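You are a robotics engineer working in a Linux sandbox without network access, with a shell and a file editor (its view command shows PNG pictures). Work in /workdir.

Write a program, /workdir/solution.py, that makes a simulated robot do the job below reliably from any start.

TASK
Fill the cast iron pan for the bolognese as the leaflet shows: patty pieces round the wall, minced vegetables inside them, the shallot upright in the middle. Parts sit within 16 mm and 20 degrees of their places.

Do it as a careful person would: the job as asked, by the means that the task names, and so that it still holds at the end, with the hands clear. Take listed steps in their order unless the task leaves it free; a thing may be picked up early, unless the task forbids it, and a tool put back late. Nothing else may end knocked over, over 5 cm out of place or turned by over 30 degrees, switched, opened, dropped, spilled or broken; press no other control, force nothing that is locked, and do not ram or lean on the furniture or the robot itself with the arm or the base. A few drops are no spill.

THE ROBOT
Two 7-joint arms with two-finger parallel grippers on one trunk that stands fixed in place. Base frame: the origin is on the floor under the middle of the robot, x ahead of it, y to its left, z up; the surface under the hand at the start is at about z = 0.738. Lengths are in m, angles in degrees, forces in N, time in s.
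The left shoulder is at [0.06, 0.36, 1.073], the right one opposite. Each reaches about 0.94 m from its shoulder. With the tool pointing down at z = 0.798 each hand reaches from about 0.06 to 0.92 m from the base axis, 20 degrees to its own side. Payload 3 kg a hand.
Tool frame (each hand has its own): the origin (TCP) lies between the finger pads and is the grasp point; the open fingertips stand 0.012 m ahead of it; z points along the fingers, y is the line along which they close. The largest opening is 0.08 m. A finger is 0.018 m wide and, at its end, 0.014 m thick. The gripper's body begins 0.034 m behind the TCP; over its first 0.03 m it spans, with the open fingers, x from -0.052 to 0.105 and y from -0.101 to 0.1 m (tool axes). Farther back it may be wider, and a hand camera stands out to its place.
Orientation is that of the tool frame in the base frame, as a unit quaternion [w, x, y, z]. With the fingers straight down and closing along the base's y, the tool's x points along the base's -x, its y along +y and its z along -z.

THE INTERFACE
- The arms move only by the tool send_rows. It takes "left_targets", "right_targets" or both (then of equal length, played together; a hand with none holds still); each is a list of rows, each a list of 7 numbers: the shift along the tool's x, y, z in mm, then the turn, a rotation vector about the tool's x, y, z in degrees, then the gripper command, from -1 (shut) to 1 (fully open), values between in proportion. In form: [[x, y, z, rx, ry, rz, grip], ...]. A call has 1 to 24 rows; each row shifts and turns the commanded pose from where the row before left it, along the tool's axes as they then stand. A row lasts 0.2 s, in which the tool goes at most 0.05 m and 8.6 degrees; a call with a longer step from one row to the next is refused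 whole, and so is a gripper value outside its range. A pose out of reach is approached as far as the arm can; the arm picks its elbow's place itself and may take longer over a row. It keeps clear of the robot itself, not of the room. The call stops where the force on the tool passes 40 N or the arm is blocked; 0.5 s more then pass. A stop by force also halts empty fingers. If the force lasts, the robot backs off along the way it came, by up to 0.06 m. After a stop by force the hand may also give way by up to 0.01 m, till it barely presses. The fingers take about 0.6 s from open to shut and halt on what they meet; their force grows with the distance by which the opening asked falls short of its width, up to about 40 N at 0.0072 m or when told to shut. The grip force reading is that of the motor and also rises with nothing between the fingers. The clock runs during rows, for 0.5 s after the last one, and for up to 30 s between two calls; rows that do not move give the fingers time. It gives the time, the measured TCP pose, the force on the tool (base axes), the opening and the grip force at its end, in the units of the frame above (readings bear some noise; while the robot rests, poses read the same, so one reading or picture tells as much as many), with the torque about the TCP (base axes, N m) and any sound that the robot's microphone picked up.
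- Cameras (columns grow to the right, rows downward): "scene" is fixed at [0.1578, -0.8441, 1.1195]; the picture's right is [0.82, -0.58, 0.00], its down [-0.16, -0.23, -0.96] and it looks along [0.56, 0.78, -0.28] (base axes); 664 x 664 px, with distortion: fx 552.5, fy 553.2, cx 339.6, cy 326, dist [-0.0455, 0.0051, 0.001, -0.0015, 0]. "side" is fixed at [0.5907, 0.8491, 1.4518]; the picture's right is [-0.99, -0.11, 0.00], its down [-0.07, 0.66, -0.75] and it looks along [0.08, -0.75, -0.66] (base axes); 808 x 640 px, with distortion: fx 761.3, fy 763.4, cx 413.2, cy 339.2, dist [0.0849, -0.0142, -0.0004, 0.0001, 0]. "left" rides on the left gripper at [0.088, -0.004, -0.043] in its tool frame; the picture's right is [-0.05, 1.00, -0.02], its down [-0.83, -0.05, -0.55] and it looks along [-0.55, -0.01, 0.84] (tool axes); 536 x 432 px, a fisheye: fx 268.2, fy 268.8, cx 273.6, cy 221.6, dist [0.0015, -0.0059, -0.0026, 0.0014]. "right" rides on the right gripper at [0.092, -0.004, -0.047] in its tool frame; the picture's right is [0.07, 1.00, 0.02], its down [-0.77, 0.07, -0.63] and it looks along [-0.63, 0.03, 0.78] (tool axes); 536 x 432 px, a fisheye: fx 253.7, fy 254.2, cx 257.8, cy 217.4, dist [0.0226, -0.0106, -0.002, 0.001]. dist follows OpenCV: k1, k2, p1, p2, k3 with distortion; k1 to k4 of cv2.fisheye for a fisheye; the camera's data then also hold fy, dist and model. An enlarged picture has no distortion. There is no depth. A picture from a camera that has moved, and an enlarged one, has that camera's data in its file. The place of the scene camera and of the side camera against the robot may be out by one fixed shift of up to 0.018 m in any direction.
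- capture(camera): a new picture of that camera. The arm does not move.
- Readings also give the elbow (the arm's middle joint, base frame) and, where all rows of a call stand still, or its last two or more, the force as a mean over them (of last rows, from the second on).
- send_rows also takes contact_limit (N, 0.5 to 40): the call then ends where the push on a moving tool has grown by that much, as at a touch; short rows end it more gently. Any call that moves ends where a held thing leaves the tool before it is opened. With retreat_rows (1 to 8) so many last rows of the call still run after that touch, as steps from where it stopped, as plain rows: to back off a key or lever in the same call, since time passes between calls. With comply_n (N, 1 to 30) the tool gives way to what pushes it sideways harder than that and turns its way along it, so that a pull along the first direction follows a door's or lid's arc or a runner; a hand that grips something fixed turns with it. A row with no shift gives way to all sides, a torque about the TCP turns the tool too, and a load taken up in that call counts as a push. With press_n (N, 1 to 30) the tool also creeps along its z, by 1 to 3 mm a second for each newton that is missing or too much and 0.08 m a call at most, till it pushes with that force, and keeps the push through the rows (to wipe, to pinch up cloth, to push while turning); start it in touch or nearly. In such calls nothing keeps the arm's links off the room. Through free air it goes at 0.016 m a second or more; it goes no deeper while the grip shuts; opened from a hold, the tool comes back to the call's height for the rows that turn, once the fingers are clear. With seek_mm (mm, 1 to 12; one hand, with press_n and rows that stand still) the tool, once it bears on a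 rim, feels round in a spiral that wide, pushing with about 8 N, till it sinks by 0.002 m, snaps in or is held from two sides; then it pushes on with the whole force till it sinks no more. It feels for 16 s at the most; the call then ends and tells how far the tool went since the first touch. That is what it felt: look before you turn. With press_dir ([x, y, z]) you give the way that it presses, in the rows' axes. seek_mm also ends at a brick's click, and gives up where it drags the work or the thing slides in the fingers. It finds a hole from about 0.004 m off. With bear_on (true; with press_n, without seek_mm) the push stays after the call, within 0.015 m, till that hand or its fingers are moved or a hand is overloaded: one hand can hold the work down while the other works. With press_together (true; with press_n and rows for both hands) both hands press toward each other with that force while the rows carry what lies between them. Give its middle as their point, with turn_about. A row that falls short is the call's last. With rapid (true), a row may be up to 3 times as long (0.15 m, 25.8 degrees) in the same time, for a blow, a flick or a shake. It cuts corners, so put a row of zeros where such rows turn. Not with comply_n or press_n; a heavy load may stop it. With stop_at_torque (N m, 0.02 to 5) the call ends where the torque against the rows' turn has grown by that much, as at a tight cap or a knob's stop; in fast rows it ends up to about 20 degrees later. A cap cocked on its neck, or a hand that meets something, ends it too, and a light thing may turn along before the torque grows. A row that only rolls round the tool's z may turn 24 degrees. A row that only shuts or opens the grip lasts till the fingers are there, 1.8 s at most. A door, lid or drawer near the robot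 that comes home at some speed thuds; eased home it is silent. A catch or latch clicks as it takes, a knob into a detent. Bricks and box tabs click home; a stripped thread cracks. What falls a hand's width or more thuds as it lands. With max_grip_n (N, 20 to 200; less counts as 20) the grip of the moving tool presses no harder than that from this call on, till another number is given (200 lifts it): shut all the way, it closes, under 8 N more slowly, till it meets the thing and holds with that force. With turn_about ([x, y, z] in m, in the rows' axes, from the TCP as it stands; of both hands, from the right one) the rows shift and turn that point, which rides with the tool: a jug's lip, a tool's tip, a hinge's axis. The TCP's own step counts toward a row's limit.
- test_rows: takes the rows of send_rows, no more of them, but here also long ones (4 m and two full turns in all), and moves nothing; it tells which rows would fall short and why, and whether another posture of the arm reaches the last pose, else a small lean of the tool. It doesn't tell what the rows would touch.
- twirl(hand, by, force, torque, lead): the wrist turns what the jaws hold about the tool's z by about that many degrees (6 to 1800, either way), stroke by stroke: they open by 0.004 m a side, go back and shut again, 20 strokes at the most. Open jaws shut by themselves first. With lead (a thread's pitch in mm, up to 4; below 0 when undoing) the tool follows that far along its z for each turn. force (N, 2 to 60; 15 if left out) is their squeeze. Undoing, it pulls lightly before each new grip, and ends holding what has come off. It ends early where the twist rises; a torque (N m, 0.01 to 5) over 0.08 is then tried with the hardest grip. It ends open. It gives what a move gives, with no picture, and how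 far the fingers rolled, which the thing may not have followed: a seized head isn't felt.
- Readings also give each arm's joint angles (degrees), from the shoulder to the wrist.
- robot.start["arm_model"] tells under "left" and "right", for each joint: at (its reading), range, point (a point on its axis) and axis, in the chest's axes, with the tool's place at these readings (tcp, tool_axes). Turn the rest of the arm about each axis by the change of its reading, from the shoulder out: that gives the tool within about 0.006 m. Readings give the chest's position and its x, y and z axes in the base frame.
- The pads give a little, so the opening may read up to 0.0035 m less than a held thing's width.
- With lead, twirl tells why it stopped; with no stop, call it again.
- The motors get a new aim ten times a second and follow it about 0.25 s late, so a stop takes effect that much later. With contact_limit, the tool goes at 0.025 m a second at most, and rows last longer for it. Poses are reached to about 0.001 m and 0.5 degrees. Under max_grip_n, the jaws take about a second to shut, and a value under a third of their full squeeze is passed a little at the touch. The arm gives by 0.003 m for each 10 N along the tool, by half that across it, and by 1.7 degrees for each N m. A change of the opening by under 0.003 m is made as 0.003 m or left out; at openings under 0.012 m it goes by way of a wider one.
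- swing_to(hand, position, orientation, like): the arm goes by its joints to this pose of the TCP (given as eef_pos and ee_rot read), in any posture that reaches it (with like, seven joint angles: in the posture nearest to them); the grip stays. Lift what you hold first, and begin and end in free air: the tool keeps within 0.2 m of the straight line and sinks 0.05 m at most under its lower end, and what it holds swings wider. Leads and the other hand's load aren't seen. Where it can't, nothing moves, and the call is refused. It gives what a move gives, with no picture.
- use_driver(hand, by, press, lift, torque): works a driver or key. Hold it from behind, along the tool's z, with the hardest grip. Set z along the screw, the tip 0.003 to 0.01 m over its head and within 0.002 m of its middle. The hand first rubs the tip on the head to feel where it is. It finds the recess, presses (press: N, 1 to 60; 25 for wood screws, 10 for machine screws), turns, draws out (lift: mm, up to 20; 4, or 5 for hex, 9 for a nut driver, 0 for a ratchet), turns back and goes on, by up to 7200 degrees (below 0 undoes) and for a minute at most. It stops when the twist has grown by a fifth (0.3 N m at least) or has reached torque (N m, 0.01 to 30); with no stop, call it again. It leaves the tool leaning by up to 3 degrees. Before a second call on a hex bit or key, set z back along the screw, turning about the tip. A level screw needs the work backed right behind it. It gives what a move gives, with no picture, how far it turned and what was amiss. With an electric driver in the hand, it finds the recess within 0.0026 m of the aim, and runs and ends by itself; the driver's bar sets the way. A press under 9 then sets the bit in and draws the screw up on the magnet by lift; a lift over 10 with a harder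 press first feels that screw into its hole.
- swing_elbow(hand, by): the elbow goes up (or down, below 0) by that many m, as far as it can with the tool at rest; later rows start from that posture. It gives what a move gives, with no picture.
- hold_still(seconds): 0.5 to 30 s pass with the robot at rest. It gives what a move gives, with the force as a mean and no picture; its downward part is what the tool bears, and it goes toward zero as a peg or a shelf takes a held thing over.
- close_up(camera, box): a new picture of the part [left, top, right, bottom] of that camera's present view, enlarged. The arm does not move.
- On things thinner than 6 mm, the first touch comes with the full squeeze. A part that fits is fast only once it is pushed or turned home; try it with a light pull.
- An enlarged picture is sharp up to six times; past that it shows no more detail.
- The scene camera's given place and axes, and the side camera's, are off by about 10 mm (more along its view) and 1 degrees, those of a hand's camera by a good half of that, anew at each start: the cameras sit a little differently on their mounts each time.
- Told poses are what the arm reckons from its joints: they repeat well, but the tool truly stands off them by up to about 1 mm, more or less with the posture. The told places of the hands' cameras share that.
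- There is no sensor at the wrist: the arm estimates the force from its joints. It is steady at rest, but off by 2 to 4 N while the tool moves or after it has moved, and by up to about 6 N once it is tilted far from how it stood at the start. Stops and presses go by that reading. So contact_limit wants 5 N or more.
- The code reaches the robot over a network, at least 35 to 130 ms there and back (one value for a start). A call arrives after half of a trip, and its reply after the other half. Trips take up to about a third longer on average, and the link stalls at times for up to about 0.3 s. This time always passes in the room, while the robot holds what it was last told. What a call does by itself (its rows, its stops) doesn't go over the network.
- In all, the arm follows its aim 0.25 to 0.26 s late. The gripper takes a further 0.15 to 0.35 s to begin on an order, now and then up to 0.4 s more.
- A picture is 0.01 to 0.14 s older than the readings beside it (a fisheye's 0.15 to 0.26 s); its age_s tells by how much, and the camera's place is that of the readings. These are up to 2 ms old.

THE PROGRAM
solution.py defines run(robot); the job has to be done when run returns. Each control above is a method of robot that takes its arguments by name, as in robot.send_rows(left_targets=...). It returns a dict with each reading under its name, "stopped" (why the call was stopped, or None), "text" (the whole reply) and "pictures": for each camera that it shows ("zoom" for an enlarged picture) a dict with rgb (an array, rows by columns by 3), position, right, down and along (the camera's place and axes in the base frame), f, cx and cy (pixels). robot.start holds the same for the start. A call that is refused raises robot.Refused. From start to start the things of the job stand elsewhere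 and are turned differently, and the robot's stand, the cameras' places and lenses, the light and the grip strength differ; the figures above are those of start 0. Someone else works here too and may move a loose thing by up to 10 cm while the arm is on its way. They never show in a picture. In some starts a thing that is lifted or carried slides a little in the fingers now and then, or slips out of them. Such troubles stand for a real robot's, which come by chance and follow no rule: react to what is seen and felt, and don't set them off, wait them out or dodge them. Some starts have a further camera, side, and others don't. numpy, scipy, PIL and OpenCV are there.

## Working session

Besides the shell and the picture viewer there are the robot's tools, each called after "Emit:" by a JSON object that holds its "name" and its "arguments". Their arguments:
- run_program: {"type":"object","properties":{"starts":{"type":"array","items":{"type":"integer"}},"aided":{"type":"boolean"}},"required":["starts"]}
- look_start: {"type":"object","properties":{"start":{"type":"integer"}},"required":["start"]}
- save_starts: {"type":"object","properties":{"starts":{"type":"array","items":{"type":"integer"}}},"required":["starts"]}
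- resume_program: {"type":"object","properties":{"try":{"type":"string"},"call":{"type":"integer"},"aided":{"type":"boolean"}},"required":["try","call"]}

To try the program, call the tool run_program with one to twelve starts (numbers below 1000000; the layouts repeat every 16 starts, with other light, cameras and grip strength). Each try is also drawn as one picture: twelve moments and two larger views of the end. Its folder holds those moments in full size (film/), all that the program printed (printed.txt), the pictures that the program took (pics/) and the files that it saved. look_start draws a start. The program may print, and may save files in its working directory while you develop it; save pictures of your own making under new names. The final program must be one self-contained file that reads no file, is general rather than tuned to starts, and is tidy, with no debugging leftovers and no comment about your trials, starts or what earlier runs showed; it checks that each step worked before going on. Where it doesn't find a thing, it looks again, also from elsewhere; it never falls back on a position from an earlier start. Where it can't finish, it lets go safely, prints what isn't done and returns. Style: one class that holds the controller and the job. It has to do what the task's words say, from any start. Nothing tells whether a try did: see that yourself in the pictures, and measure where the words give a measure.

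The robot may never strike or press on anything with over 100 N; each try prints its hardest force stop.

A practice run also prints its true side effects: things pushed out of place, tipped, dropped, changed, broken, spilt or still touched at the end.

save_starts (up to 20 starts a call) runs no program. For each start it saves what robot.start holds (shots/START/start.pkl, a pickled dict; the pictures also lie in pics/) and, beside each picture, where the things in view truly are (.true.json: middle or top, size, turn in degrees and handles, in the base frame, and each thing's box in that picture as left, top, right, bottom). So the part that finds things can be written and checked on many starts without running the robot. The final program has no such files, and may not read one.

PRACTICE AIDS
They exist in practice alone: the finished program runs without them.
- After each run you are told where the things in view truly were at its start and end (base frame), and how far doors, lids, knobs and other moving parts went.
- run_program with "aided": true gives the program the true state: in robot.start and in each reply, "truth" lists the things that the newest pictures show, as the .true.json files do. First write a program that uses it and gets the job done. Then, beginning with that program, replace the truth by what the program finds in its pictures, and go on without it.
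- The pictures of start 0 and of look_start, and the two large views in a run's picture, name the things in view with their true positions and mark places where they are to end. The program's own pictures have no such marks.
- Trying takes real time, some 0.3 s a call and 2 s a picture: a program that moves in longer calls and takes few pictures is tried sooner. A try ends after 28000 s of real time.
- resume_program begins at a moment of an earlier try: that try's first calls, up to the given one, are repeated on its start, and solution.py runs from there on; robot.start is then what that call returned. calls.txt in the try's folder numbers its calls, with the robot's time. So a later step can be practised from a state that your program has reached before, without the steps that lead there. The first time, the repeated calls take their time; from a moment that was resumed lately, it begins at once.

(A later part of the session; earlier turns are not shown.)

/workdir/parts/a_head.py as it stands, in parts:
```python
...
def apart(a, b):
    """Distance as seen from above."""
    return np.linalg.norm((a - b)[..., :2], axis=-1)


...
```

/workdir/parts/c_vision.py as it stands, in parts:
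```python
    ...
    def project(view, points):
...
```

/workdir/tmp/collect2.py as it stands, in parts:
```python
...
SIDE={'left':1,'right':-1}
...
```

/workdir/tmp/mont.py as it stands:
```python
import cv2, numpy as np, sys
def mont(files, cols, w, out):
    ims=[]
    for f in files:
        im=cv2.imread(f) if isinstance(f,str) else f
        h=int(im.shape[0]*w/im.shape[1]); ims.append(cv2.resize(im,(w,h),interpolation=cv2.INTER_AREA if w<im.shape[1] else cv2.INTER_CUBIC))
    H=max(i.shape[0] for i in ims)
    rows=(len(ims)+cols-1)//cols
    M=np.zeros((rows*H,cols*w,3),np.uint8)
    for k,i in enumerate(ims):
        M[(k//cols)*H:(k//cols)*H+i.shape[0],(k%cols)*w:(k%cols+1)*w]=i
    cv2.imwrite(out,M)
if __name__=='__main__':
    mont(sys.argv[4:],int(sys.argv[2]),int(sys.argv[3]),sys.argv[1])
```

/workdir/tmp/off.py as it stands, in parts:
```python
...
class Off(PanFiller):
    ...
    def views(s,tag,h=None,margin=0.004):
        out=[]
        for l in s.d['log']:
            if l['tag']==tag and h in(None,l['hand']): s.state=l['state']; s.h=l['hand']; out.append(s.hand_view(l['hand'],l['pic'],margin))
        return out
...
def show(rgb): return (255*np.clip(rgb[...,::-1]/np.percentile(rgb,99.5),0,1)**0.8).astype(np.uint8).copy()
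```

```bash
cd /workdir; cat parts/c_vision.py
```

```text
    # ---------------------------------------------------------------- pictures

    @staticmethod
    def remounted(view, error):
        """The view with its camera shifted and turned on its bracket."""
        axes = Rotation.from_rotvec(error[3:]).as_matrix() @ view.axes
        return Record(**{**vars(view), "eye": view.eye + error[:3] @ view.axes, "axes": axes})

    @staticmethod
    def as_view(picture):
        return Record(
            rgb=picture["rgb"].astype(np.float32), eye=np.array(picture["position"]),
            axes=np.array([picture[key] for key in ("right", "down", "along")]),
            focal=np.array([picture["f"], picture.get("fy", picture["f"])]),
            middle=np.array([picture["cx"], picture["cy"]]),
            fisheye=picture["dist"] if picture.get("model") == "fisheye" else None)

    @staticmethod
    def project(view, points):
        local = (points - view.eye) @ view.axes.T
        slope = local[..., :2] / np.maximum(local[..., 2:], 1e-3)
        if view.fisheye is not None:
            radius = np.linalg.norm(slope, axis=-1, keepdims=True) + 1e-9
            angle = np.arctan(radius)
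            slope = slope * angle * np.polyval([*view.fisheye[::-1], 1], angle ** 2) / radius
        return np.clip(slope * view.focal + view.middle, -5000, 5000).astype(np.float32)

    def hand_view(self, hand, picture, finger_margin):
        """A hand camera's picture, with a mask of what the fingers leave free."""
        view = self.remounted(self.as_view(picture), self.mount_error[hand])
        view.free = np.ones(view.rgb.shape[:2], np.uint8)
        position, rotation = self.pose(hand)
        signs = np.array(list(np.ndindex(2, 2, 2))) * 2 - 1
        for middle, half in self.hand_boxes(self.opening(hand))[:3]:
            for mirror in ((1, 1, 1), (1, -1, 1)):
                corners = rotation.apply((middle + signs * (half + finger_margin)) * mirror)
                pixels = self.project(view, position + corners).astype(np.int32)
                cv2.fillConvexPoly(view.free, cv2.convexHull(pixels), 0)
        return view

    def plan_view(self, view, middle, half, step, angle=0.0):
        """The picture redrawn on a level square, its columns running along that angle."""
        axes = heading(np.array([angle, angle + 90]))
        ticks = np.arange(-half, half, step)
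        points = middle + ticks[None, :, None] * axes[0] + ticks[:, None, None] * axes[1]
        pixels = self.project(view, points)
        rgb = cv2.remap(view.rgb, pixels, None, cv2.INTER_LINEAR, borderMode=cv2.BORDER_REPLICATE)
        seen = cv2.remap(view.free, pixels, None, cv2.INTER_NEAREST) > 0
        return Record(rgb=rgb, seen=seen, points=points, axes=axes, step=step, eye=view.eye)

    @staticmethod
    def on_plan(plan, points):
        """Where these points show in a plan view, in its pixels."""
        corner, rays = plan.points[0, 0], points - plan.eye
        hits = plan.eye + rays * (corner[2] - plan.eye[2]) / rays[..., 2:]
        return (hits - corner) @ plan.axes.T / plan.step

    @staticmethod
    def detail(plan, widest):
        """Fine structure of a plan view, free of its brightness."""
        grey = np.log(plan.rgb.mean(-1) + 0.15 * plan.rgb.mean() + 2)
        return np.clip(128 + 160 * (blur(grey, 0.7) - blur(grey, widest)), 0, 255).astype(np.uint8)

    @staticmethod
    def chroma(rgb):
        level = np.log(rgb + 0.02 * rgb.max(-1, keepdims=True) + 1)
        return level[..., [0, 2]] - level[..., [1]]

    def matches(self, first, second):
        """The same corners in two plan views, as points on their plane."""
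        images = [self.detail(plan, 12) for plan in (first, second)]
        shared = grown(first.seen & second.seen, -12).astype(np.uint8)
        here = cv2.goodFeaturesToTrack(blur(images[0], 1.2), 120, 0.02, 7, mask=shared, blockSize=9)
        if here is None:
            return np.zeros((2, 0, 3))
        window = dict(winSize=(25, 25), maxLevel=3)
        there, found, _ = cv2.calcOpticalFlowPyrLK(*images, here, None, **window)
        back, refound, _ = cv2.calcOpticalFlowPyrLK(*images[::-1], there, None, **window)
        good = (found & refound > 0) & (np.linalg.norm(here - back, axis=-1) < 0.5)
        return first.points[0, 0] + np.array([here[good], there[good]]) @ first.axes * first.step

    def fit_mount(self, views):
        """The bracket error that makes views taken from one spot agree."""
        middle = views[0].eye * FLAT + (self.table + 0.025) * UP
        error = np.zeros(6)

        def disagreement(guess, pairs):
            gaps = []
            for pair in pairs:
                hits = []
                for view, rays in pair:
                    view = self.remounted(view, guess)
                    rays = rays @ view.axes
                    hits.append(view.eye + rays * (middle[2] - view.eye[2]) / rays[:, 2:])
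                gaps.append((hits[0] - hits[1])[:, :2].ravel())
            return 1000 * np.concatenate(gaps)

        for loss in ("soft_l1", "cauchy", "cauchy"):
            moved = [self.remounted(view, error) for view in views]
            plans = [self.plan_view(view, middle, 0.24, 0.001) for view in moved]
            pairs = [[(views[i], (points - moved[i].eye) @ moved[i].axes.T)
                      for i, points in zip((0, k), self.matches(plans[0], plans[k]))]
                     for k in range(1, len(views))]
            if sum(len(pair[0][1]) >= 8 for pair in pairs) < 2:
                raise Setback("too little in view to calibrate a hand camera")
            fit = least_squares(disagreement, error, args=(pairs,), loss=loss, f_scale=0.5,
                                x_scale=0.01)
            error = fit.x
        if np.median(abs(fit.fun)) > 0.8:
            raise Setback("a hand camera's calibration does not fit")
        return error

    def stereo(self, views, middle, half, step):
        """Plan views of a pair, and the point in space that each pixel of the first shows."""
        baseline = views[1].eye - views[0].eye
        first, second = plans = [self.plan_view(view, middle, half, step, bearing(baseline))
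                                 for view in views]
        images = [self.detail(plan, 6) for plan in plans]
        matcher = cv2.StereoSGBM_create(
            -48, 128, 5, P1=200, P2=1000, disp12MaxDiff=1, preFilterCap=63, uniquenessRatio=10,
            speckleWindowSize=150, speckleRange=1, mode=cv2.STEREO_SGBM_MODE_HH)
        padded = [np.pad(image, ((0, 0), (80, 48)), constant_values=128) for image in images]
        shift = matcher.compute(*padded)[:, 80:-48].astype(np.float32) / 16
        rows, columns = np.indices(shift.shape, np.float32)
        warped = cv2.remap(images[1], columns - shift, rows, cv2.INTER_LINEAR)
        seen = cv2.remap(second.seen.astype(np.uint8), columns - shift, rows, cv2.INTER_NEAREST)
        a, b = (image - blur(image, 3) for image in (images[0], warped))
        likeness = blur(a * b, 3) / np.sqrt(blur(a * a, 3) * blur(b * b, 3) + 16)
        sure = (likeness > 0.5) & (shift > -48) & first.seen & (seen > 0)
        span = np.linalg.norm(baseline)
        depth = span / np.maximum(span + shift * step, 0.1 * span)
        points = first.eye + (first.points - first.eye) * depth[..., None]
        return Record(plans=plans, points=points, sure=sure, step=step)

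    # ---------------------------------------------------------------- pan and leaflet

    def rim_level(self, radius):
        return self.table + RIM_HEIGHT * radius

    def redness(self, view, points):
        """Log of the red channel at rows and columns of points (the iron has least); NaN unseen."""
        pixels = self.project(view, points)
        red = np.log(blur(view.rgb[..., 0], 0.7) + 0.15 * view.rgb[..., 0].mean() + 1)
        seen = cv2.remap(view.free, pixels, None, cv2.INTER_NEAREST) > 0
        return np.where(seen, cv2.remap(red, pixels, None, cv2.INTER_LINEAR), np.nan)

    def spot_pan(self, view):
        """Rough middle and radius of the best dark circle of a pan's size."""
        step = 0.003
        plan = self.plan_view(view, np.array([0.68, 0, self.rim_level(0.14)]), 0.54, step)
        red = self.redness(view, plan.points)
        slopes = [np.clip(np.nan_to_num(slope), -0.15, 0.15) for slope in np.gradient(blur(red, 1))]
        offsets = np.indices((121, 121)) - 60.0
        distance = np.hypot(*offsets) + 1e-9
        found = []
        for radius in np.arange(0.12, 0.166, 0.004):
            ring = abs(distance - radius / step) < 1.5
            score = sum(cv2.filter2D(slope, -1, ring * offset / distance / ring.sum())
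                        for slope, offset in zip(slopes, offsets))
            score[abs(plan.points[..., 0] - 0.68) > 0.25] = 0
            found.append((score.max(), plan.points.reshape(-1, 3)[score.argmax()], radius))
        return max(found, key=lambda circle: circle[0])[1:]

    def rim_points(self, view, middle, radius, reach):
        """Edge points near a supposed rim, for the directions in which it is in view."""
        spokes = heading(np.arange(0, 360, 2.0))
        middle = middle * FLAT + (self.rim_level(radius) - 0.002) * UP
        radii = radius + np.arange(-reach, reach, 0.0005)
        red = self.redness(view, middle + spokes[:, None] * radii[:, None])
        rise = red[:, 6:] - red[:, :-6]
        usable = ~np.isnan(rise).any(1) & (spokes @ (view.eye - middle) < radius)
        return middle + spokes[usable] * radii[3 + rise[usable].argmax(1), None]

    def fit_pan(self, view):
        """The pan's middle, radius and handle angle in a view from above."""
        middle, radius = self.spot_pan(view)
        for reach in (0.02, 0.01, 0.008):
            edge = self.rim_points(view, middle, radius, reach)
            if len(edge) < 70:
                raise Setback("the pan is not in view")
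            fit = least_squares(lambda x: 1000 * (apart(edge[:, :2], x[:2]) - x[2]),
                                [*middle[:2], radius], loss="cauchy", f_scale=100 * reach)
            middle, radius = fit.x * FLAT, fit.x[2]
        if np.mean(abs(fit.fun) < 1.5) < 0.55:
            raise Setback("the pan's rim is not found")
        angles = np.arange(0, 360, 0.5)
        spokes = heading(angles)[:, None] * radius * np.arange(1.06, 1.3, 0.01)[:, None]
        red = self.redness(view, middle + (self.rim_level(radius) - 0.006) * UP + spokes)
        red = np.tile(np.nan_to_num(red, nan=np.nanmedian(red)), (3, 1))
        bars = cv2.morphologyEx(blur(red, 1), cv2.MORPH_BLACKHAT, np.ones((21, 13), np.uint8))
        return Record(middle=middle, radius=radius, bars=bars[720:1440],red=red[720:1440],inl=np.mean(abs(fit.fun) < 1.5))
```

```bash
cd /workdir; cat parts/d_pieces.py; cat tmp/off.py; cat tmp/t7.py
```

```text
    # ---------------------------------------------------------------- food

    def outline(self, kind):
        return OUTLINES[kind] * self.pan.radius

    def surface(self, piece):
        """Points on rings round a piece."""
        radii, heights = self.outline(piece.kind)[1:-1].T[..., None, None]
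        ring = Rotation.from_rotvec(tilting(piece.axis)).apply(heading(np.arange(0, 360, 20.0)))
        return (piece.middle + radii * ring + heights * piece.axis).reshape(-1, 3)

    def depth_outside(self, piece, points):
        """About how far these points lie outside a piece."""
        outline = self.outline(piece.kind)
        normals = unit(np.diff(outline, axis=0)) @ [[0, -1], [1, 0]]
        along = (points - piece.middle) @ piece.axis
        across = np.linalg.norm(points - piece.middle - along[:, None] * piece.axis, axis=1)
        return (np.c_[across, along] @ normals.T - (outline[1:] * normals).sum(1)).max(1)

    def silhouette(self, plan, piece):
        mask = np.zeros(plan.seen.shape, np.uint8)
        pixels = np.round(self.on_plan(plan, self.surface(piece))).astype(np.int32)
        return cv2.fillConvexPoly(mask, cv2.convexHull(pixels), 1) > 0

    def in_view(self, scan, piece):
        for plan in scan.plans:
            pixels = self.on_plan(plan, self.surface(piece)).astype(int)
            if pixels.min() < 0 or pixels.max() >= len(plan.seen):
                return False
            if plan.seen[pixels[:, 1], pixels[:, 0]].mean() < 0.97:
                return False
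        return True

    def describe(self, plan, white):
        """Give each pixel its chromaticity and a bin of colour and roughness."""
        plan.rgb = plan.rgb / white
        plan.chroma = self.chroma(blur(plan.rgb, 1.2))
        grey = plan.rgb.mean(-1)
        roughness = blur(abs(blur(grey, 0.8) - blur(grey, 2)), 1.5) / grey.mean()
        bins = np.dstack([(plan.chroma + (0.6, 1.6)) / (0.06, 0.08),
                          2.5 * np.log(roughness + 1e-6) + 14]).astype(int)
        plan.bins = np.ravel_multi_index(np.moveaxis(bins, -1, 0), (32, 30, 12), mode="clip")

    def contour(self, plan, piece):
        """Edge pixels of what looks like the inside of a supposed piece; None if nothing does."""
        mm = 0.001 / plan.step
        mask = self.silhouette(plan, piece)
        left, top, width, height = cv2.boundingRect(mask.astype(np.uint8))
        corner = np.maximum(np.array([left, top]) - round(12 * mm), 0)
        window = np.s_[corner[1]:top + height + round(12 * mm),
                       corner[0]:left + width + round(12 * mm)]
        mask, bins = mask[window], plan.bins[window]

        def share(region):
            counts = np.bincount(bins[region], minlength=32 * 30 * 12) / (region.sum() + 1)
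            return gaussian_filter(counts.reshape(32, 30, 12), 0.8).ravel()[bins] + 1e-7

        inside, outside = share(grown(mask, -2 * mm)), share(~grown(mask, 3 * mm))
        alike = (blur(inside / (inside + outside), mm) > 0.5) & grown(mask, 6 * mm)
        alike = grown(grown(alike | grown(mask, -8 * mm), -6 * mm), 6 * mm)
        edges, _ = cv2.findContours(alike.astype(np.uint8), cv2.RETR_EXTERNAL,
                                    cv2.CHAIN_APPROX_SIMPLE)
        return max(edges, key=cv2.contourArea)[:, 0] + corner if edges else None

    def fit_piece(self, scan, piece):
        """Fit a supposed piece to the stereo points and to its contour in both views."""
        spokes = heading(np.arange(0, 360, 15.0))[:, :2].T

        def shifted(x):
            sideways = Rotation.from_rotvec(tilting(piece.axis)).apply([*x[3:], 0])
            return Record(kind=piece.kind, middle=piece.middle + x[:3] / 1000,
                          axis=unit(piece.axis + sideways / 20))

        def misfits_mm(x):
            guess = shifted(x)
            surface = self.surface(guess)
            extents = [(self.on_plan(plan, surface) @ spokes).max(0) for plan in scan.plans]
            return np.r_[1000 * scan.step * (np.ravel(extents) - seen_extents),
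                         1000 * self.depth_outside(guess, points), 0.1 * x]

        for tolerance in (3.0, 1.5, 1.0):
            contours = [self.contour(plan, piece) for plan in scan.plans]
            if any(contour is None for contour in contours):
                return None
            seen_extents = np.ravel([(contour @ spokes).max(0) for contour in contours])
            core = grown(self.silhouette(scan.plans[0], piece), -0.002 / scan.step)
            points = scan.points[core & scan.sure]
            points = points[::core.sum() // 150 + 1]
            fit = least_squares(misfits_mm, np.zeros(5), loss="cauchy", f_scale=tolerance,
                                x_scale=5.0, max_nfev=8)
            piece = shifted(fit.x)
        misfits = np.minimum(abs(fit.fun[:-5]), 4)
        piece.edge = misfits[:len(seen_extents)].mean()
        piece.depth = misfits[len(seen_extents):].sum() / (len(points) + 1)
        piece.cover = np.sum(misfits[len(seen_extents):] < 2.5) / 150
        piece.colour = self.colour_misfit(piece.kind, scan.plans[0].rgb[core])
        piece.foot = self.surface(piece)[:, 2].min() - self.table
        bare = 0 if piece.kind == "shallot" else 6 * max(0, 0.45 - piece.cover)
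        unsupported = min(200 * max(0, abs(piece.foot - BOARD_TOP / 2) - 0.009), 1.0 if piece.foot > 0 else 9)
        piece.doubt = piece.edge + 0.5 * piece.depth + piece.colour + bare + unsupported
        return piece

    def colour_misfit(self, kind, pixels):
        chroma = self.chroma(pixels.sum(0) / max(len(pixels), 1))
        hue, saturation = bearing(chroma), np.linalg.norm(chroma)
        hues, saturations = COLOURS[kind]
        return (abs(hue - np.clip(hue, *hues)) / 10
                + 4 * abs(np.log((np.clip(saturation, *saturations) + 0.1) / (saturation + 0.1))))

    def identify(self, scan, patch):
        """The piece that best explains what shows in this patch of the first view, if any."""
        plan = scan.plans[0]
        points = scan.points[patch & scan.raised]
        kinds = [kind for kind in COLOURS if self.colour_misfit(kind, plan.rgb[patch]) < 1.2]
        best = None
        for axis in (UP, *heading(np.arange(0, 360, 60.0))):
            for kind in kinds:
                radius, half = self.outline(kind).max(0)
                if kind == "shallot":
                    middle = plan.points[patch].mean(0)
                elif len(points) > 10 and axis[1] >= 0:
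                    middle = np.median(points, 0) - (half if axis[2] else radius) * UP
                else:
                    continue
                piece = self.fit_piece(scan, Record(kind=kind, middle=middle, axis=axis))
                if piece:
                    if kind != "shallot" and piece.axis[2] < 0:
                        piece.axis = -piece.axis
                    piece.doubt += 0.3 * (tilt(piece.axis) > 40)
                    if best is None or piece.doubt < best.doubt:
                        best = piece
            if best is None or not 1.7 < best.doubt < 5:
                break
        return best if best and best.doubt < 9 and self.in_view(scan, best) else None

    def find_pieces(self, scan, white):
        """All the food that a scan shows."""
        for plan in scan.plans:
            self.describe(plan, white)
        plan = scan.plans[0]
        height = scan.points[..., 2] - self.table
        scan.raised = scan.sure & (height > 0.016) & (height < 0.065) & ~self.fixed(scan.points)
        red, blue = np.moveaxis(plan.chroma, -1, 0)
        purple = (red > 0.25) & (blue > 0.1 * red) & plan.seen & ~self.fixed(plan.points)
        promise = blur(scan.raised | purple, 0.007 / scan.step)
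        pieces = []
        while promise.max() > 0.35:
            distance = apart(plan.points, plan.points.reshape(-1, 3)[promise.argmax()])
            promise[distance < 0.02] = 0
            piece = self.identify(scan, distance < 0.01)
            if piece and all(np.linalg.norm(piece.middle - p.middle) > 0.02 for p in pieces):
                pieces.append(piece)
                promise[grown(self.silhouette(plan, piece), 0.006 / scan.step)] = 0
        return pieces

import pickle,sys,numpy as np,cv2,glob,time
sys.path.insert(0,'/workdir/tmp')
from mont import mont
np.set_printoptions(suppress=True,precision=2,linewidth=170)
exec(''.join(open(f).read() for f in sorted(glob.glob('/workdir/parts/*.py'))))
def load(s): return pickle.load(open(glob.glob(f'/workdir/runs/01[56]_start{s}/data.pkl')[0],'rb'))
FIX=pickle.load(open('/workdir/tmp/fix.pkl','rb'))
class Off(PanFiller):
    def __init__(s,n):
        s.d=load(n); PanFiller.__init__(s,Record(start=s.d['start'])); s.T=s.d['truth']; t=s.T[0]; s.table=t['centre'][2]-t['size'][2]/2
        s.true_pan=Record(middle=np.array(t['centre'])*FLAT,radius=min(t['size'][:2])/2,angle=t['yaw']); s.pan=s.true_pan
        for h in SIDE: s.mount_error[h]=FIX[n,h]
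    def views(s,tag,h=None,margin=0.004):
        out=[]
        for l in s.d['log']:
            if l['tag']==tag and h in(None,l['hand']): s.state=l['state']; s.h=l['hand']; out.append(s.hand_view(l['hand'],l['pic'],margin))
        return out
    if not hasattr(PanFiller,'pose'):
        def pose(s,h): q=s.state[h+'_ee_rot']; return np.array(s.state[h+'_eef_pos']),Rotation.from_quat([*q[1:],q[0]])
        def opening(s,h): return s.state[h+'_gripper_width']
        def hand_boxes(s,w): return np.array([[(0,w/2+0.007,0.003),(0.009,0.007,0.0095)],[(0,w/2+0.0105,-0.0115),(0.0105,0.0105,0.005)],[(0,w/2+0.013,-0.027),(0.0105,0.013,0.0105)]])
def show(rgb): return (255*np.clip(rgb[...,::-1]/np.percentile(rgb,99.5),0,1)**0.8).astype(np.uint8).copy()
from off import *
ims=[]; acc=[]
for n in range(160,176):
    o=Off(n); out=[]
    for v in o.views('lookout')+o.views('pan'):
        try: p=o.fit_pan(v); out.append(f"{((p.middle-o.pan.middle)*1000)[:2].round(1)} {(p.radius-o.pan.radius)*1000:.1f} {p.inl:.2f}")
        except Setback as e: out.append(str(e)+str(((o.spot_pan(v)[0]-o.pan.middle)*1000)[:2].round()))
    print(n,' | '.join(out))
    b=np.roll(p.red,-int(round(o.pan.angle*2))+180,0); acc.append(b)
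    if n%3==0: ims.append(cv2.normalize(b.T,None,0,255,cv2.NORM_MINMAX))
ims.append(cv2.normalize(np.mean(acc,0).T,None,0,255,cv2.NORM_MINMAX))
cv2.imwrite('m.png',cv2.resize(np.vstack(ims).astype(np.uint8),None,fx=2,fy=2))
a=np.mean(acc,0); a=(a[:360]+a[360:])/2; print(a[170:190].mean(0)); print(a[130:231:2,2:8].mean(1))
```

```bash
cd /workdir; cat tmp/collect2.py
```

```text
import numpy as np, cv2, pickle
from scipy.spatial.transform import Rotation as Rot

def quat(q): return Rot.from_quat([q[1],q[2],q[3],q[0]])
DOWN=quat([0,0,1,0])
def ori(yaw,lean=0): return Rot.from_euler('z',yaw,degrees=True)*DOWN*Rot.from_euler('y',lean,degrees=True)
def proj(p,X):
    A=np.array([p['right'],p['down'],p['along']]); c=(np.atleast_2d(X)-p['position'])@A.T
    x,y=c[:,0]/c[:,2],c[:,1]/c[:,2]; r=np.hypot(x,y)+1e-12; k=p.get('dist')
    if p.get('model')=='fisheye':
        t=np.arctan(r); s=t*(1+k[0]*t**2+k[1]*t**4+k[2]*t**6+k[3]*t**8)/r
    elif p.get('model')=='radial': s=1+k[0]*r*r+k[1]*r**4
    else: s=1
    return np.c_[p['f']*x*s+p['cx'],p.get('fy',p['f'])*y*s+p['cy']]
class C:
    def __init__(s,robot):
        s.r=robot; s.s=robot.start; s.log=[]; s.mount={}
        for h in('left','right'):
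            p,R=s.pose(h); c=robot.start['pictures'][h]
            s.mount[h]=(R.inv().apply(c['position']-p),R.inv().apply([c['right'],c['down'],c['along']]))
    def cam(s,h):
        p,R=s.pose(h); c=dict(s.r.start['pictures'][h]); c['position']=p+R.apply(s.mount[h][0]); c['right'],c['down'],c['along']=R.apply(s.mount[h][1]); return c
    def pose(s,h): return np.array(s.s[h+'_eef_pos']),quat(s.s[h+'_ee_rot'])
    def move(s,h,p,R,g=1,rest=3,step=0.045,**kw):
        p=np.array(p)
        p0,R0=s.pose(h)
        rv=(R0.inv()*R).as_rotvec()
        n=int(max(1,np.ceil(np.linalg.norm(p-p0)/step),np.ceil(np.degrees(np.linalg.norm(rv))/8)))
        rows=[]
        for i in range(n):
            Ri=R0*Rot.from_rotvec(rv*i/n)
            rows.append([*(Ri.inv().apply((p-p0)/n)*1000).tolist(),*np.degrees(rv/n).tolist(),g])
        rows+=[[0,0,0,0,0,0,g]]*rest
        s.s=s.r.send_rows(**{h+'_targets':rows},**kw)
        e=np.linalg.norm(s.pose(h)[0]-p)
        if e>0.003 or s.s['stopped']: print(h,np.round(p,3),s.s[h+'_eef_pos'],s.s['stopped'])
    def say(s,h,tag): print(tag,s.s['time'],s.s[h+'_eef_pos'],s.s[h+'_force'],s.s[h+'_gripper_width'],s.s[h+'_finger_force'])
    def shot(s,h,tag,box=None):
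        o=s.r.capture(camera=h)['pictures'][h] if box is None else s.r.close_up(camera=h,box=[int(b) for b in box])['pictures']['zoom']
        s.log.append(dict(hand=h,tag=tag,zoom=box is not None,box=box,pic=o,state={k:v for k,v in s.s.items() if k not in('pictures','text')}))
    def zoom(s,h,tag,X,half):
        c=s.cam(h) if h in s.mount else s.r.start['pictures'][h]
        u,v=proj(c,np.array(X))[0]; H,W=c['rgb'].shape[:2]
        u=np.clip(u,half,W-half); v=np.clip(v,half,H-half)
        s.shot(h,tag,[u-half,v-half,u+half,v+half])
    def save(s): pickle.dump(dict(log=s.log,truth=s.r.start['truth'],start=dict(s.r.start)),open('data.pkl','wb'))
SIDE={'left':1,'right':-1}
def bearing(h,p): return np.degrees(np.arctan2(p[1]-0.36*SIDE[h],p[0]-0.06))
def split(h,p,R):
    z=R.apply([0,0,1]); ax=np.cross([0,0,-1],z); t=ax/np.sinc(np.arccos(np.clip(-z[2],-1,1))/np.pi)
    x=(Rot.from_rotvec(-t)*R).apply([-1,0,0]); mid=bearing(h,p)-45*SIDE[h]
    return t,(np.degrees(np.arctan2(x[1],x[0]))-mid+180)%360-180+mid
def stretch(h,p,R):
    z=R.apply([0,0,1]); v=np.array([0.06,0.36*SIDE[h],1.073])-(p-0.207*z); a=v@z
    return np.hypot(a,np.linalg.norm(v-a*z)-0.088)
def posture(side,p,M):
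    z=M[:,2]; F=p-0.207*z-[0.06,0.36*side,1.073]; f=F.copy()
    for _ in range(3):
        u=f-(f@z)*z; u/=np.linalg.norm(u); W=F-0.088*u; D=np.linalg.norm(W); b=np.arctan2(W[1],W[0])
        sl=np.arcsin(W[2]/D)-np.arccos(min(1,(D*D+0.3928**2-0.3266**2)/(2*D*0.3928)))-0.2116
        f=np.array([np.cos(sl)*np.cos(b),np.cos(sl)*np.sin(b),np.sin(sl)])
    return D,np.degrees(np.arctan2(f@u,f@z))
def run(robot):
    c=C(robot); T=robot.start['truth']; pan=np.array(T[0]['centre']); tz=pan[2]-T[0]['size'][2]/2
    def go(h,p,R):
        p=np.array(p,float); p0,R0=c.pose(h); t0,y0=split(h,p0,R0); t1,y1=split(h,p,R)
        n=int(np.ceil(max(1,np.linalg.norm(p-p0)/0.045,np.hypot(np.degrees(np.linalg.norm(t1-t0)),y1-y0)/7.5)))
        rows=[]; Rp=R0
        for i in range(1,n+1):
            Ri=Rot.from_rotvec(t0+(t1-t0)*i/n)*ori(y0+(y1-y0)*i/n)
            rows.append([*(Rp.inv().apply((p-p0)/n)*1000).tolist(),*(Rp.inv()*Ri).as_rotvec(degrees=True).tolist(),1]); Rp=Ri
        rows+=[[0,0,0,0,0,0,1]]*2
        for k in range(0,len(rows),24): c.s=robot.send_rows(**{h+'_targets':rows[k:k+24]})
        if np.linalg.norm(c.pose(h)[0]-p)>0.008 or c.s['stopped']: print(h,np.round(p,3),c.s[h+'_eef_pos'],c.s['stopped'])
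    def cam_at(h,X,R): go(h,np.array(X)-R.apply(c.mount[h][0]),R)
    def pair(h,tag,p,R,X,half,b):
        for sg in(-1,1): go(h,p+R.apply([0,sg*b/2,0]),R); c.zoom(h,tag,X,half)
    def five(h,tag,p,R,X,half,b):
        for k,y in enumerate((-0.035,-0.035,0,0.035,0.035)):
            if k in(1,4): c.s=robot.hold_still(seconds=1.5)
            else: go(h,p+R.apply([0,y,0]),R)
            c.zoom(h,tag,X,half)
    def up(h):
        p,R=c.pose(h); go(h,[min(p[0],0.72),p[1],max(p[2],0.9)],R)
    go('left',[0.42,0.45,1.05],ori(0))
    h='right'
    cam_at(h,[0.52,-0.1,1.12],ori(15,15)); c.shot(h,'lookout')
    cam_at(h,[pan[0]-0.06,pan[1]-0.02,1.07],ori(15,15)); c.shot(h,'pan'); c.zoom(h,'pan',pan+[0,0,0.03],190)
    for dy in(0.01,-0.07): cam_at(h,[pan[0]-0.1,pan[1]+dy,1.08],ori(0,-12)); c.shot(h,'leafraw'); c.zoom(h,'leaf',pan+[0.22,0,0.05],200)
    for h in('right','left'):
        s=SIDE[h]; y=pan[1]+s*0.34
        for yaw,lean in((80*s,10),(0,0),(0,36),(-90*s,10),(-170*s,0)):
            cam_at(h,[0.62,y,0.99],ori(yaw,lean)); cam_at(h,[0.62,y,0.99],ori(yaw,lean)); c.shot(h,'cal')
        for X,lean in(([pan[0]-0.12,y,tz+0.02],15),([pan[0]+0.13,y,tz+0.02],5)):
            R=ori(bearing(h,X),lean); p=X-R.apply(c.mount[h][0]+0.3*c.mount[h][1][2]); pair(h,'survey',p,R,X,170,0.06)
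        todo=[(i,np.array(t['centre'])) for i,t in enumerate(T) if i and (t['centre'][1]-pan[1])*s>0]
        pic=c.log[-1]['pic']; best=(150,None)
        for l in c.log[-3::2]:
            pic=l['pic']; im=cv2.GaussianBlur(pic['rgb'].astype(np.float32),(0,0),2)+2
            n,lab,st,cen=cv2.connectedComponentsWithStats(((im[...,2]>1.25*im[...,1])&(im[...,0]>1.3*im[...,1])).astype(np.uint8))
            for k in range(1,n):
                if st[k,4]>best[0]:
                    d=pic['along']+pic['right']*(cen[k,0]-pic['cx'])/pic['f']+pic['down']*(cen[k,1]-pic['cy'])/pic['f']
                    best=(st[k,4],pic['position']+d*(tz+0.03-pic['position'][2])/d[2])
        if best[1] is not None and abs(best[1][1]-y)<0.25: todo.append((16,best[1]))
        near=[(i,X) for i,X in todo if X[0]<pan[0]+0.08 and stretch(h,X+[0,0,0.08],ori(0,10))<0.69]
        far=[(i,X) for i,X in todo if i not in dict(near)]
        for i,X in near: five(h,f'close{i}',X+[0,0,0.08],ori(bearing(h,X),10),X,105,0.04)
        up(h)
        for k,(i,X) in enumerate(far):
            L=next((L for L in range(10,45,3) if posture(s,X+[-0.025,0,0.07],ori(bearing(h,X)+180,L).as_matrix())[0]<0.706),42); R=ori(bearing(h,X)+180,L)
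            if X[0]>pan[0]+0.1 and abs(X[1]-pan[1])<0.3: continue
            if abs(split(h,*c.pose(h))[1])<90: go(h,[0.66,y,0.92],ori(bearing(h,X)+180,10))
            five(h,f'close{i}',X+[-0.025,0,0.07],R,X,105,0.04)
        up(h); go(h,[0.45,s*0.45,1.05],c.pose(h)[1])
    c.save()
```

View /workdir/start0/pics/000_side.png

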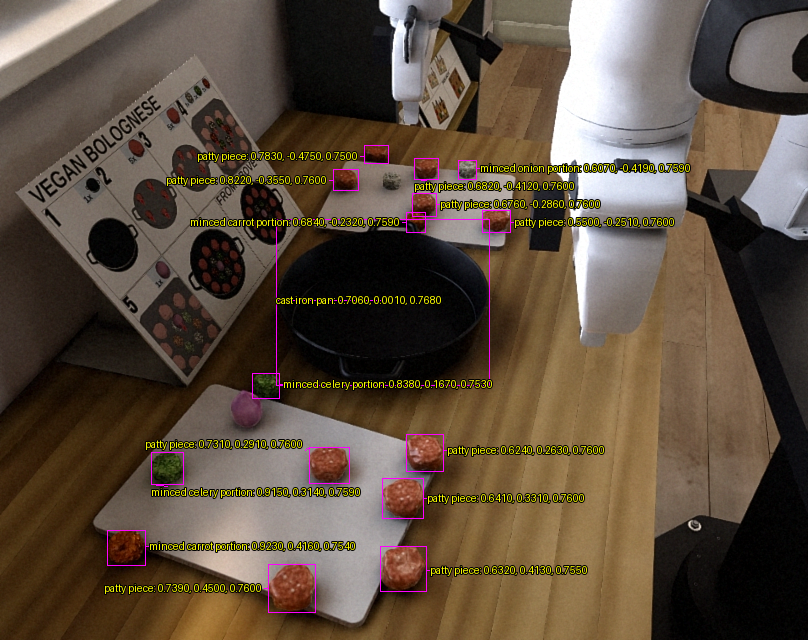

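```bash
cd /workdir/tmp; cat mont.py; cat > t8.py <<'E'
from off import *
ims=[]
for n in range(160,176):
    o=Off(n); 
    out=np.zeros((400,700,3),np.float32); W=np.zeros((400,700,1),np.float32)+1e-6
    X,Y=np.meshgrid(1.15-np.arange(400)*0.002,0.7-np.arange(700)*0.002,indexing='ij')
    P=np.dstack([X,Y,0*X+o.table+0.02])
    for v in o.views('lookout')+[o.views('cal',h)[2] for h in SIDE]+[o.views('cal',h)[1] for h in SIDE]:
        px=o.project(v,P); rgb=cv2.remap(v.rgb,px,None,cv2.INTER_LINEAR); s=cv2.remap(v.free,px,None,cv2.INTER_NEAREST)
        w=(s/(apart(P,v.eye)+0.1)**12)[...,None]; out+=w*rgb/np.percentile(v.rgb,98); W+=w
    im=show(out/W); cv2.putText(im,str(n),(5,25),0,0.8,(0,0,255),2)
    for h in SIDE: cv2.circle(im,(int((0.7-0.36*SIDE[h])/0.002),int((1.15-0.06)/0.002)),int(0.885/0.002),(0,255,0),1)
    ims.append(im)
cv2.imwrite('a.png',np.vstack([np.hstack(ims[i:i+2]) for i in range(0,8,2)]))
cv2.imwrite('b.png',np.vstack([np.hstack(ims[i:i+2]) for i in range(8,16,2)]))
E
python3 t8.py
```

```text
import cv2, numpy as np, sys
def mont(files, cols, w, out):
    ims=[]
    for f in files:
        im=cv2.imread(f) if isinstance(f,str) else f
        h=int(im.shape[0]*w/im.shape[1]); ims.append(cv2.resize(im,(w,h),interpolation=cv2.INTER_AREA if w<im.shape[1] else cv2.INTER_CUBIC))
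    H=max(i.shape[0] for i in ims)
    rows=(len(ims)+cols-1)//cols
    M=np.zeros((rows*H,cols*w,3),np.uint8)
    for k,i in enumerate(ims):
        M[(k//cols)*H:(k//cols)*H+i.shape[0],(k%cols)*w:(k%cols+1)*w]=i
    cv2.imwrite(out,M)
if __name__=='__main__':
    mont(sys.argv[4:],int(sys.argv[2]),int(sys.argv[3]),sys.argv[1])
```

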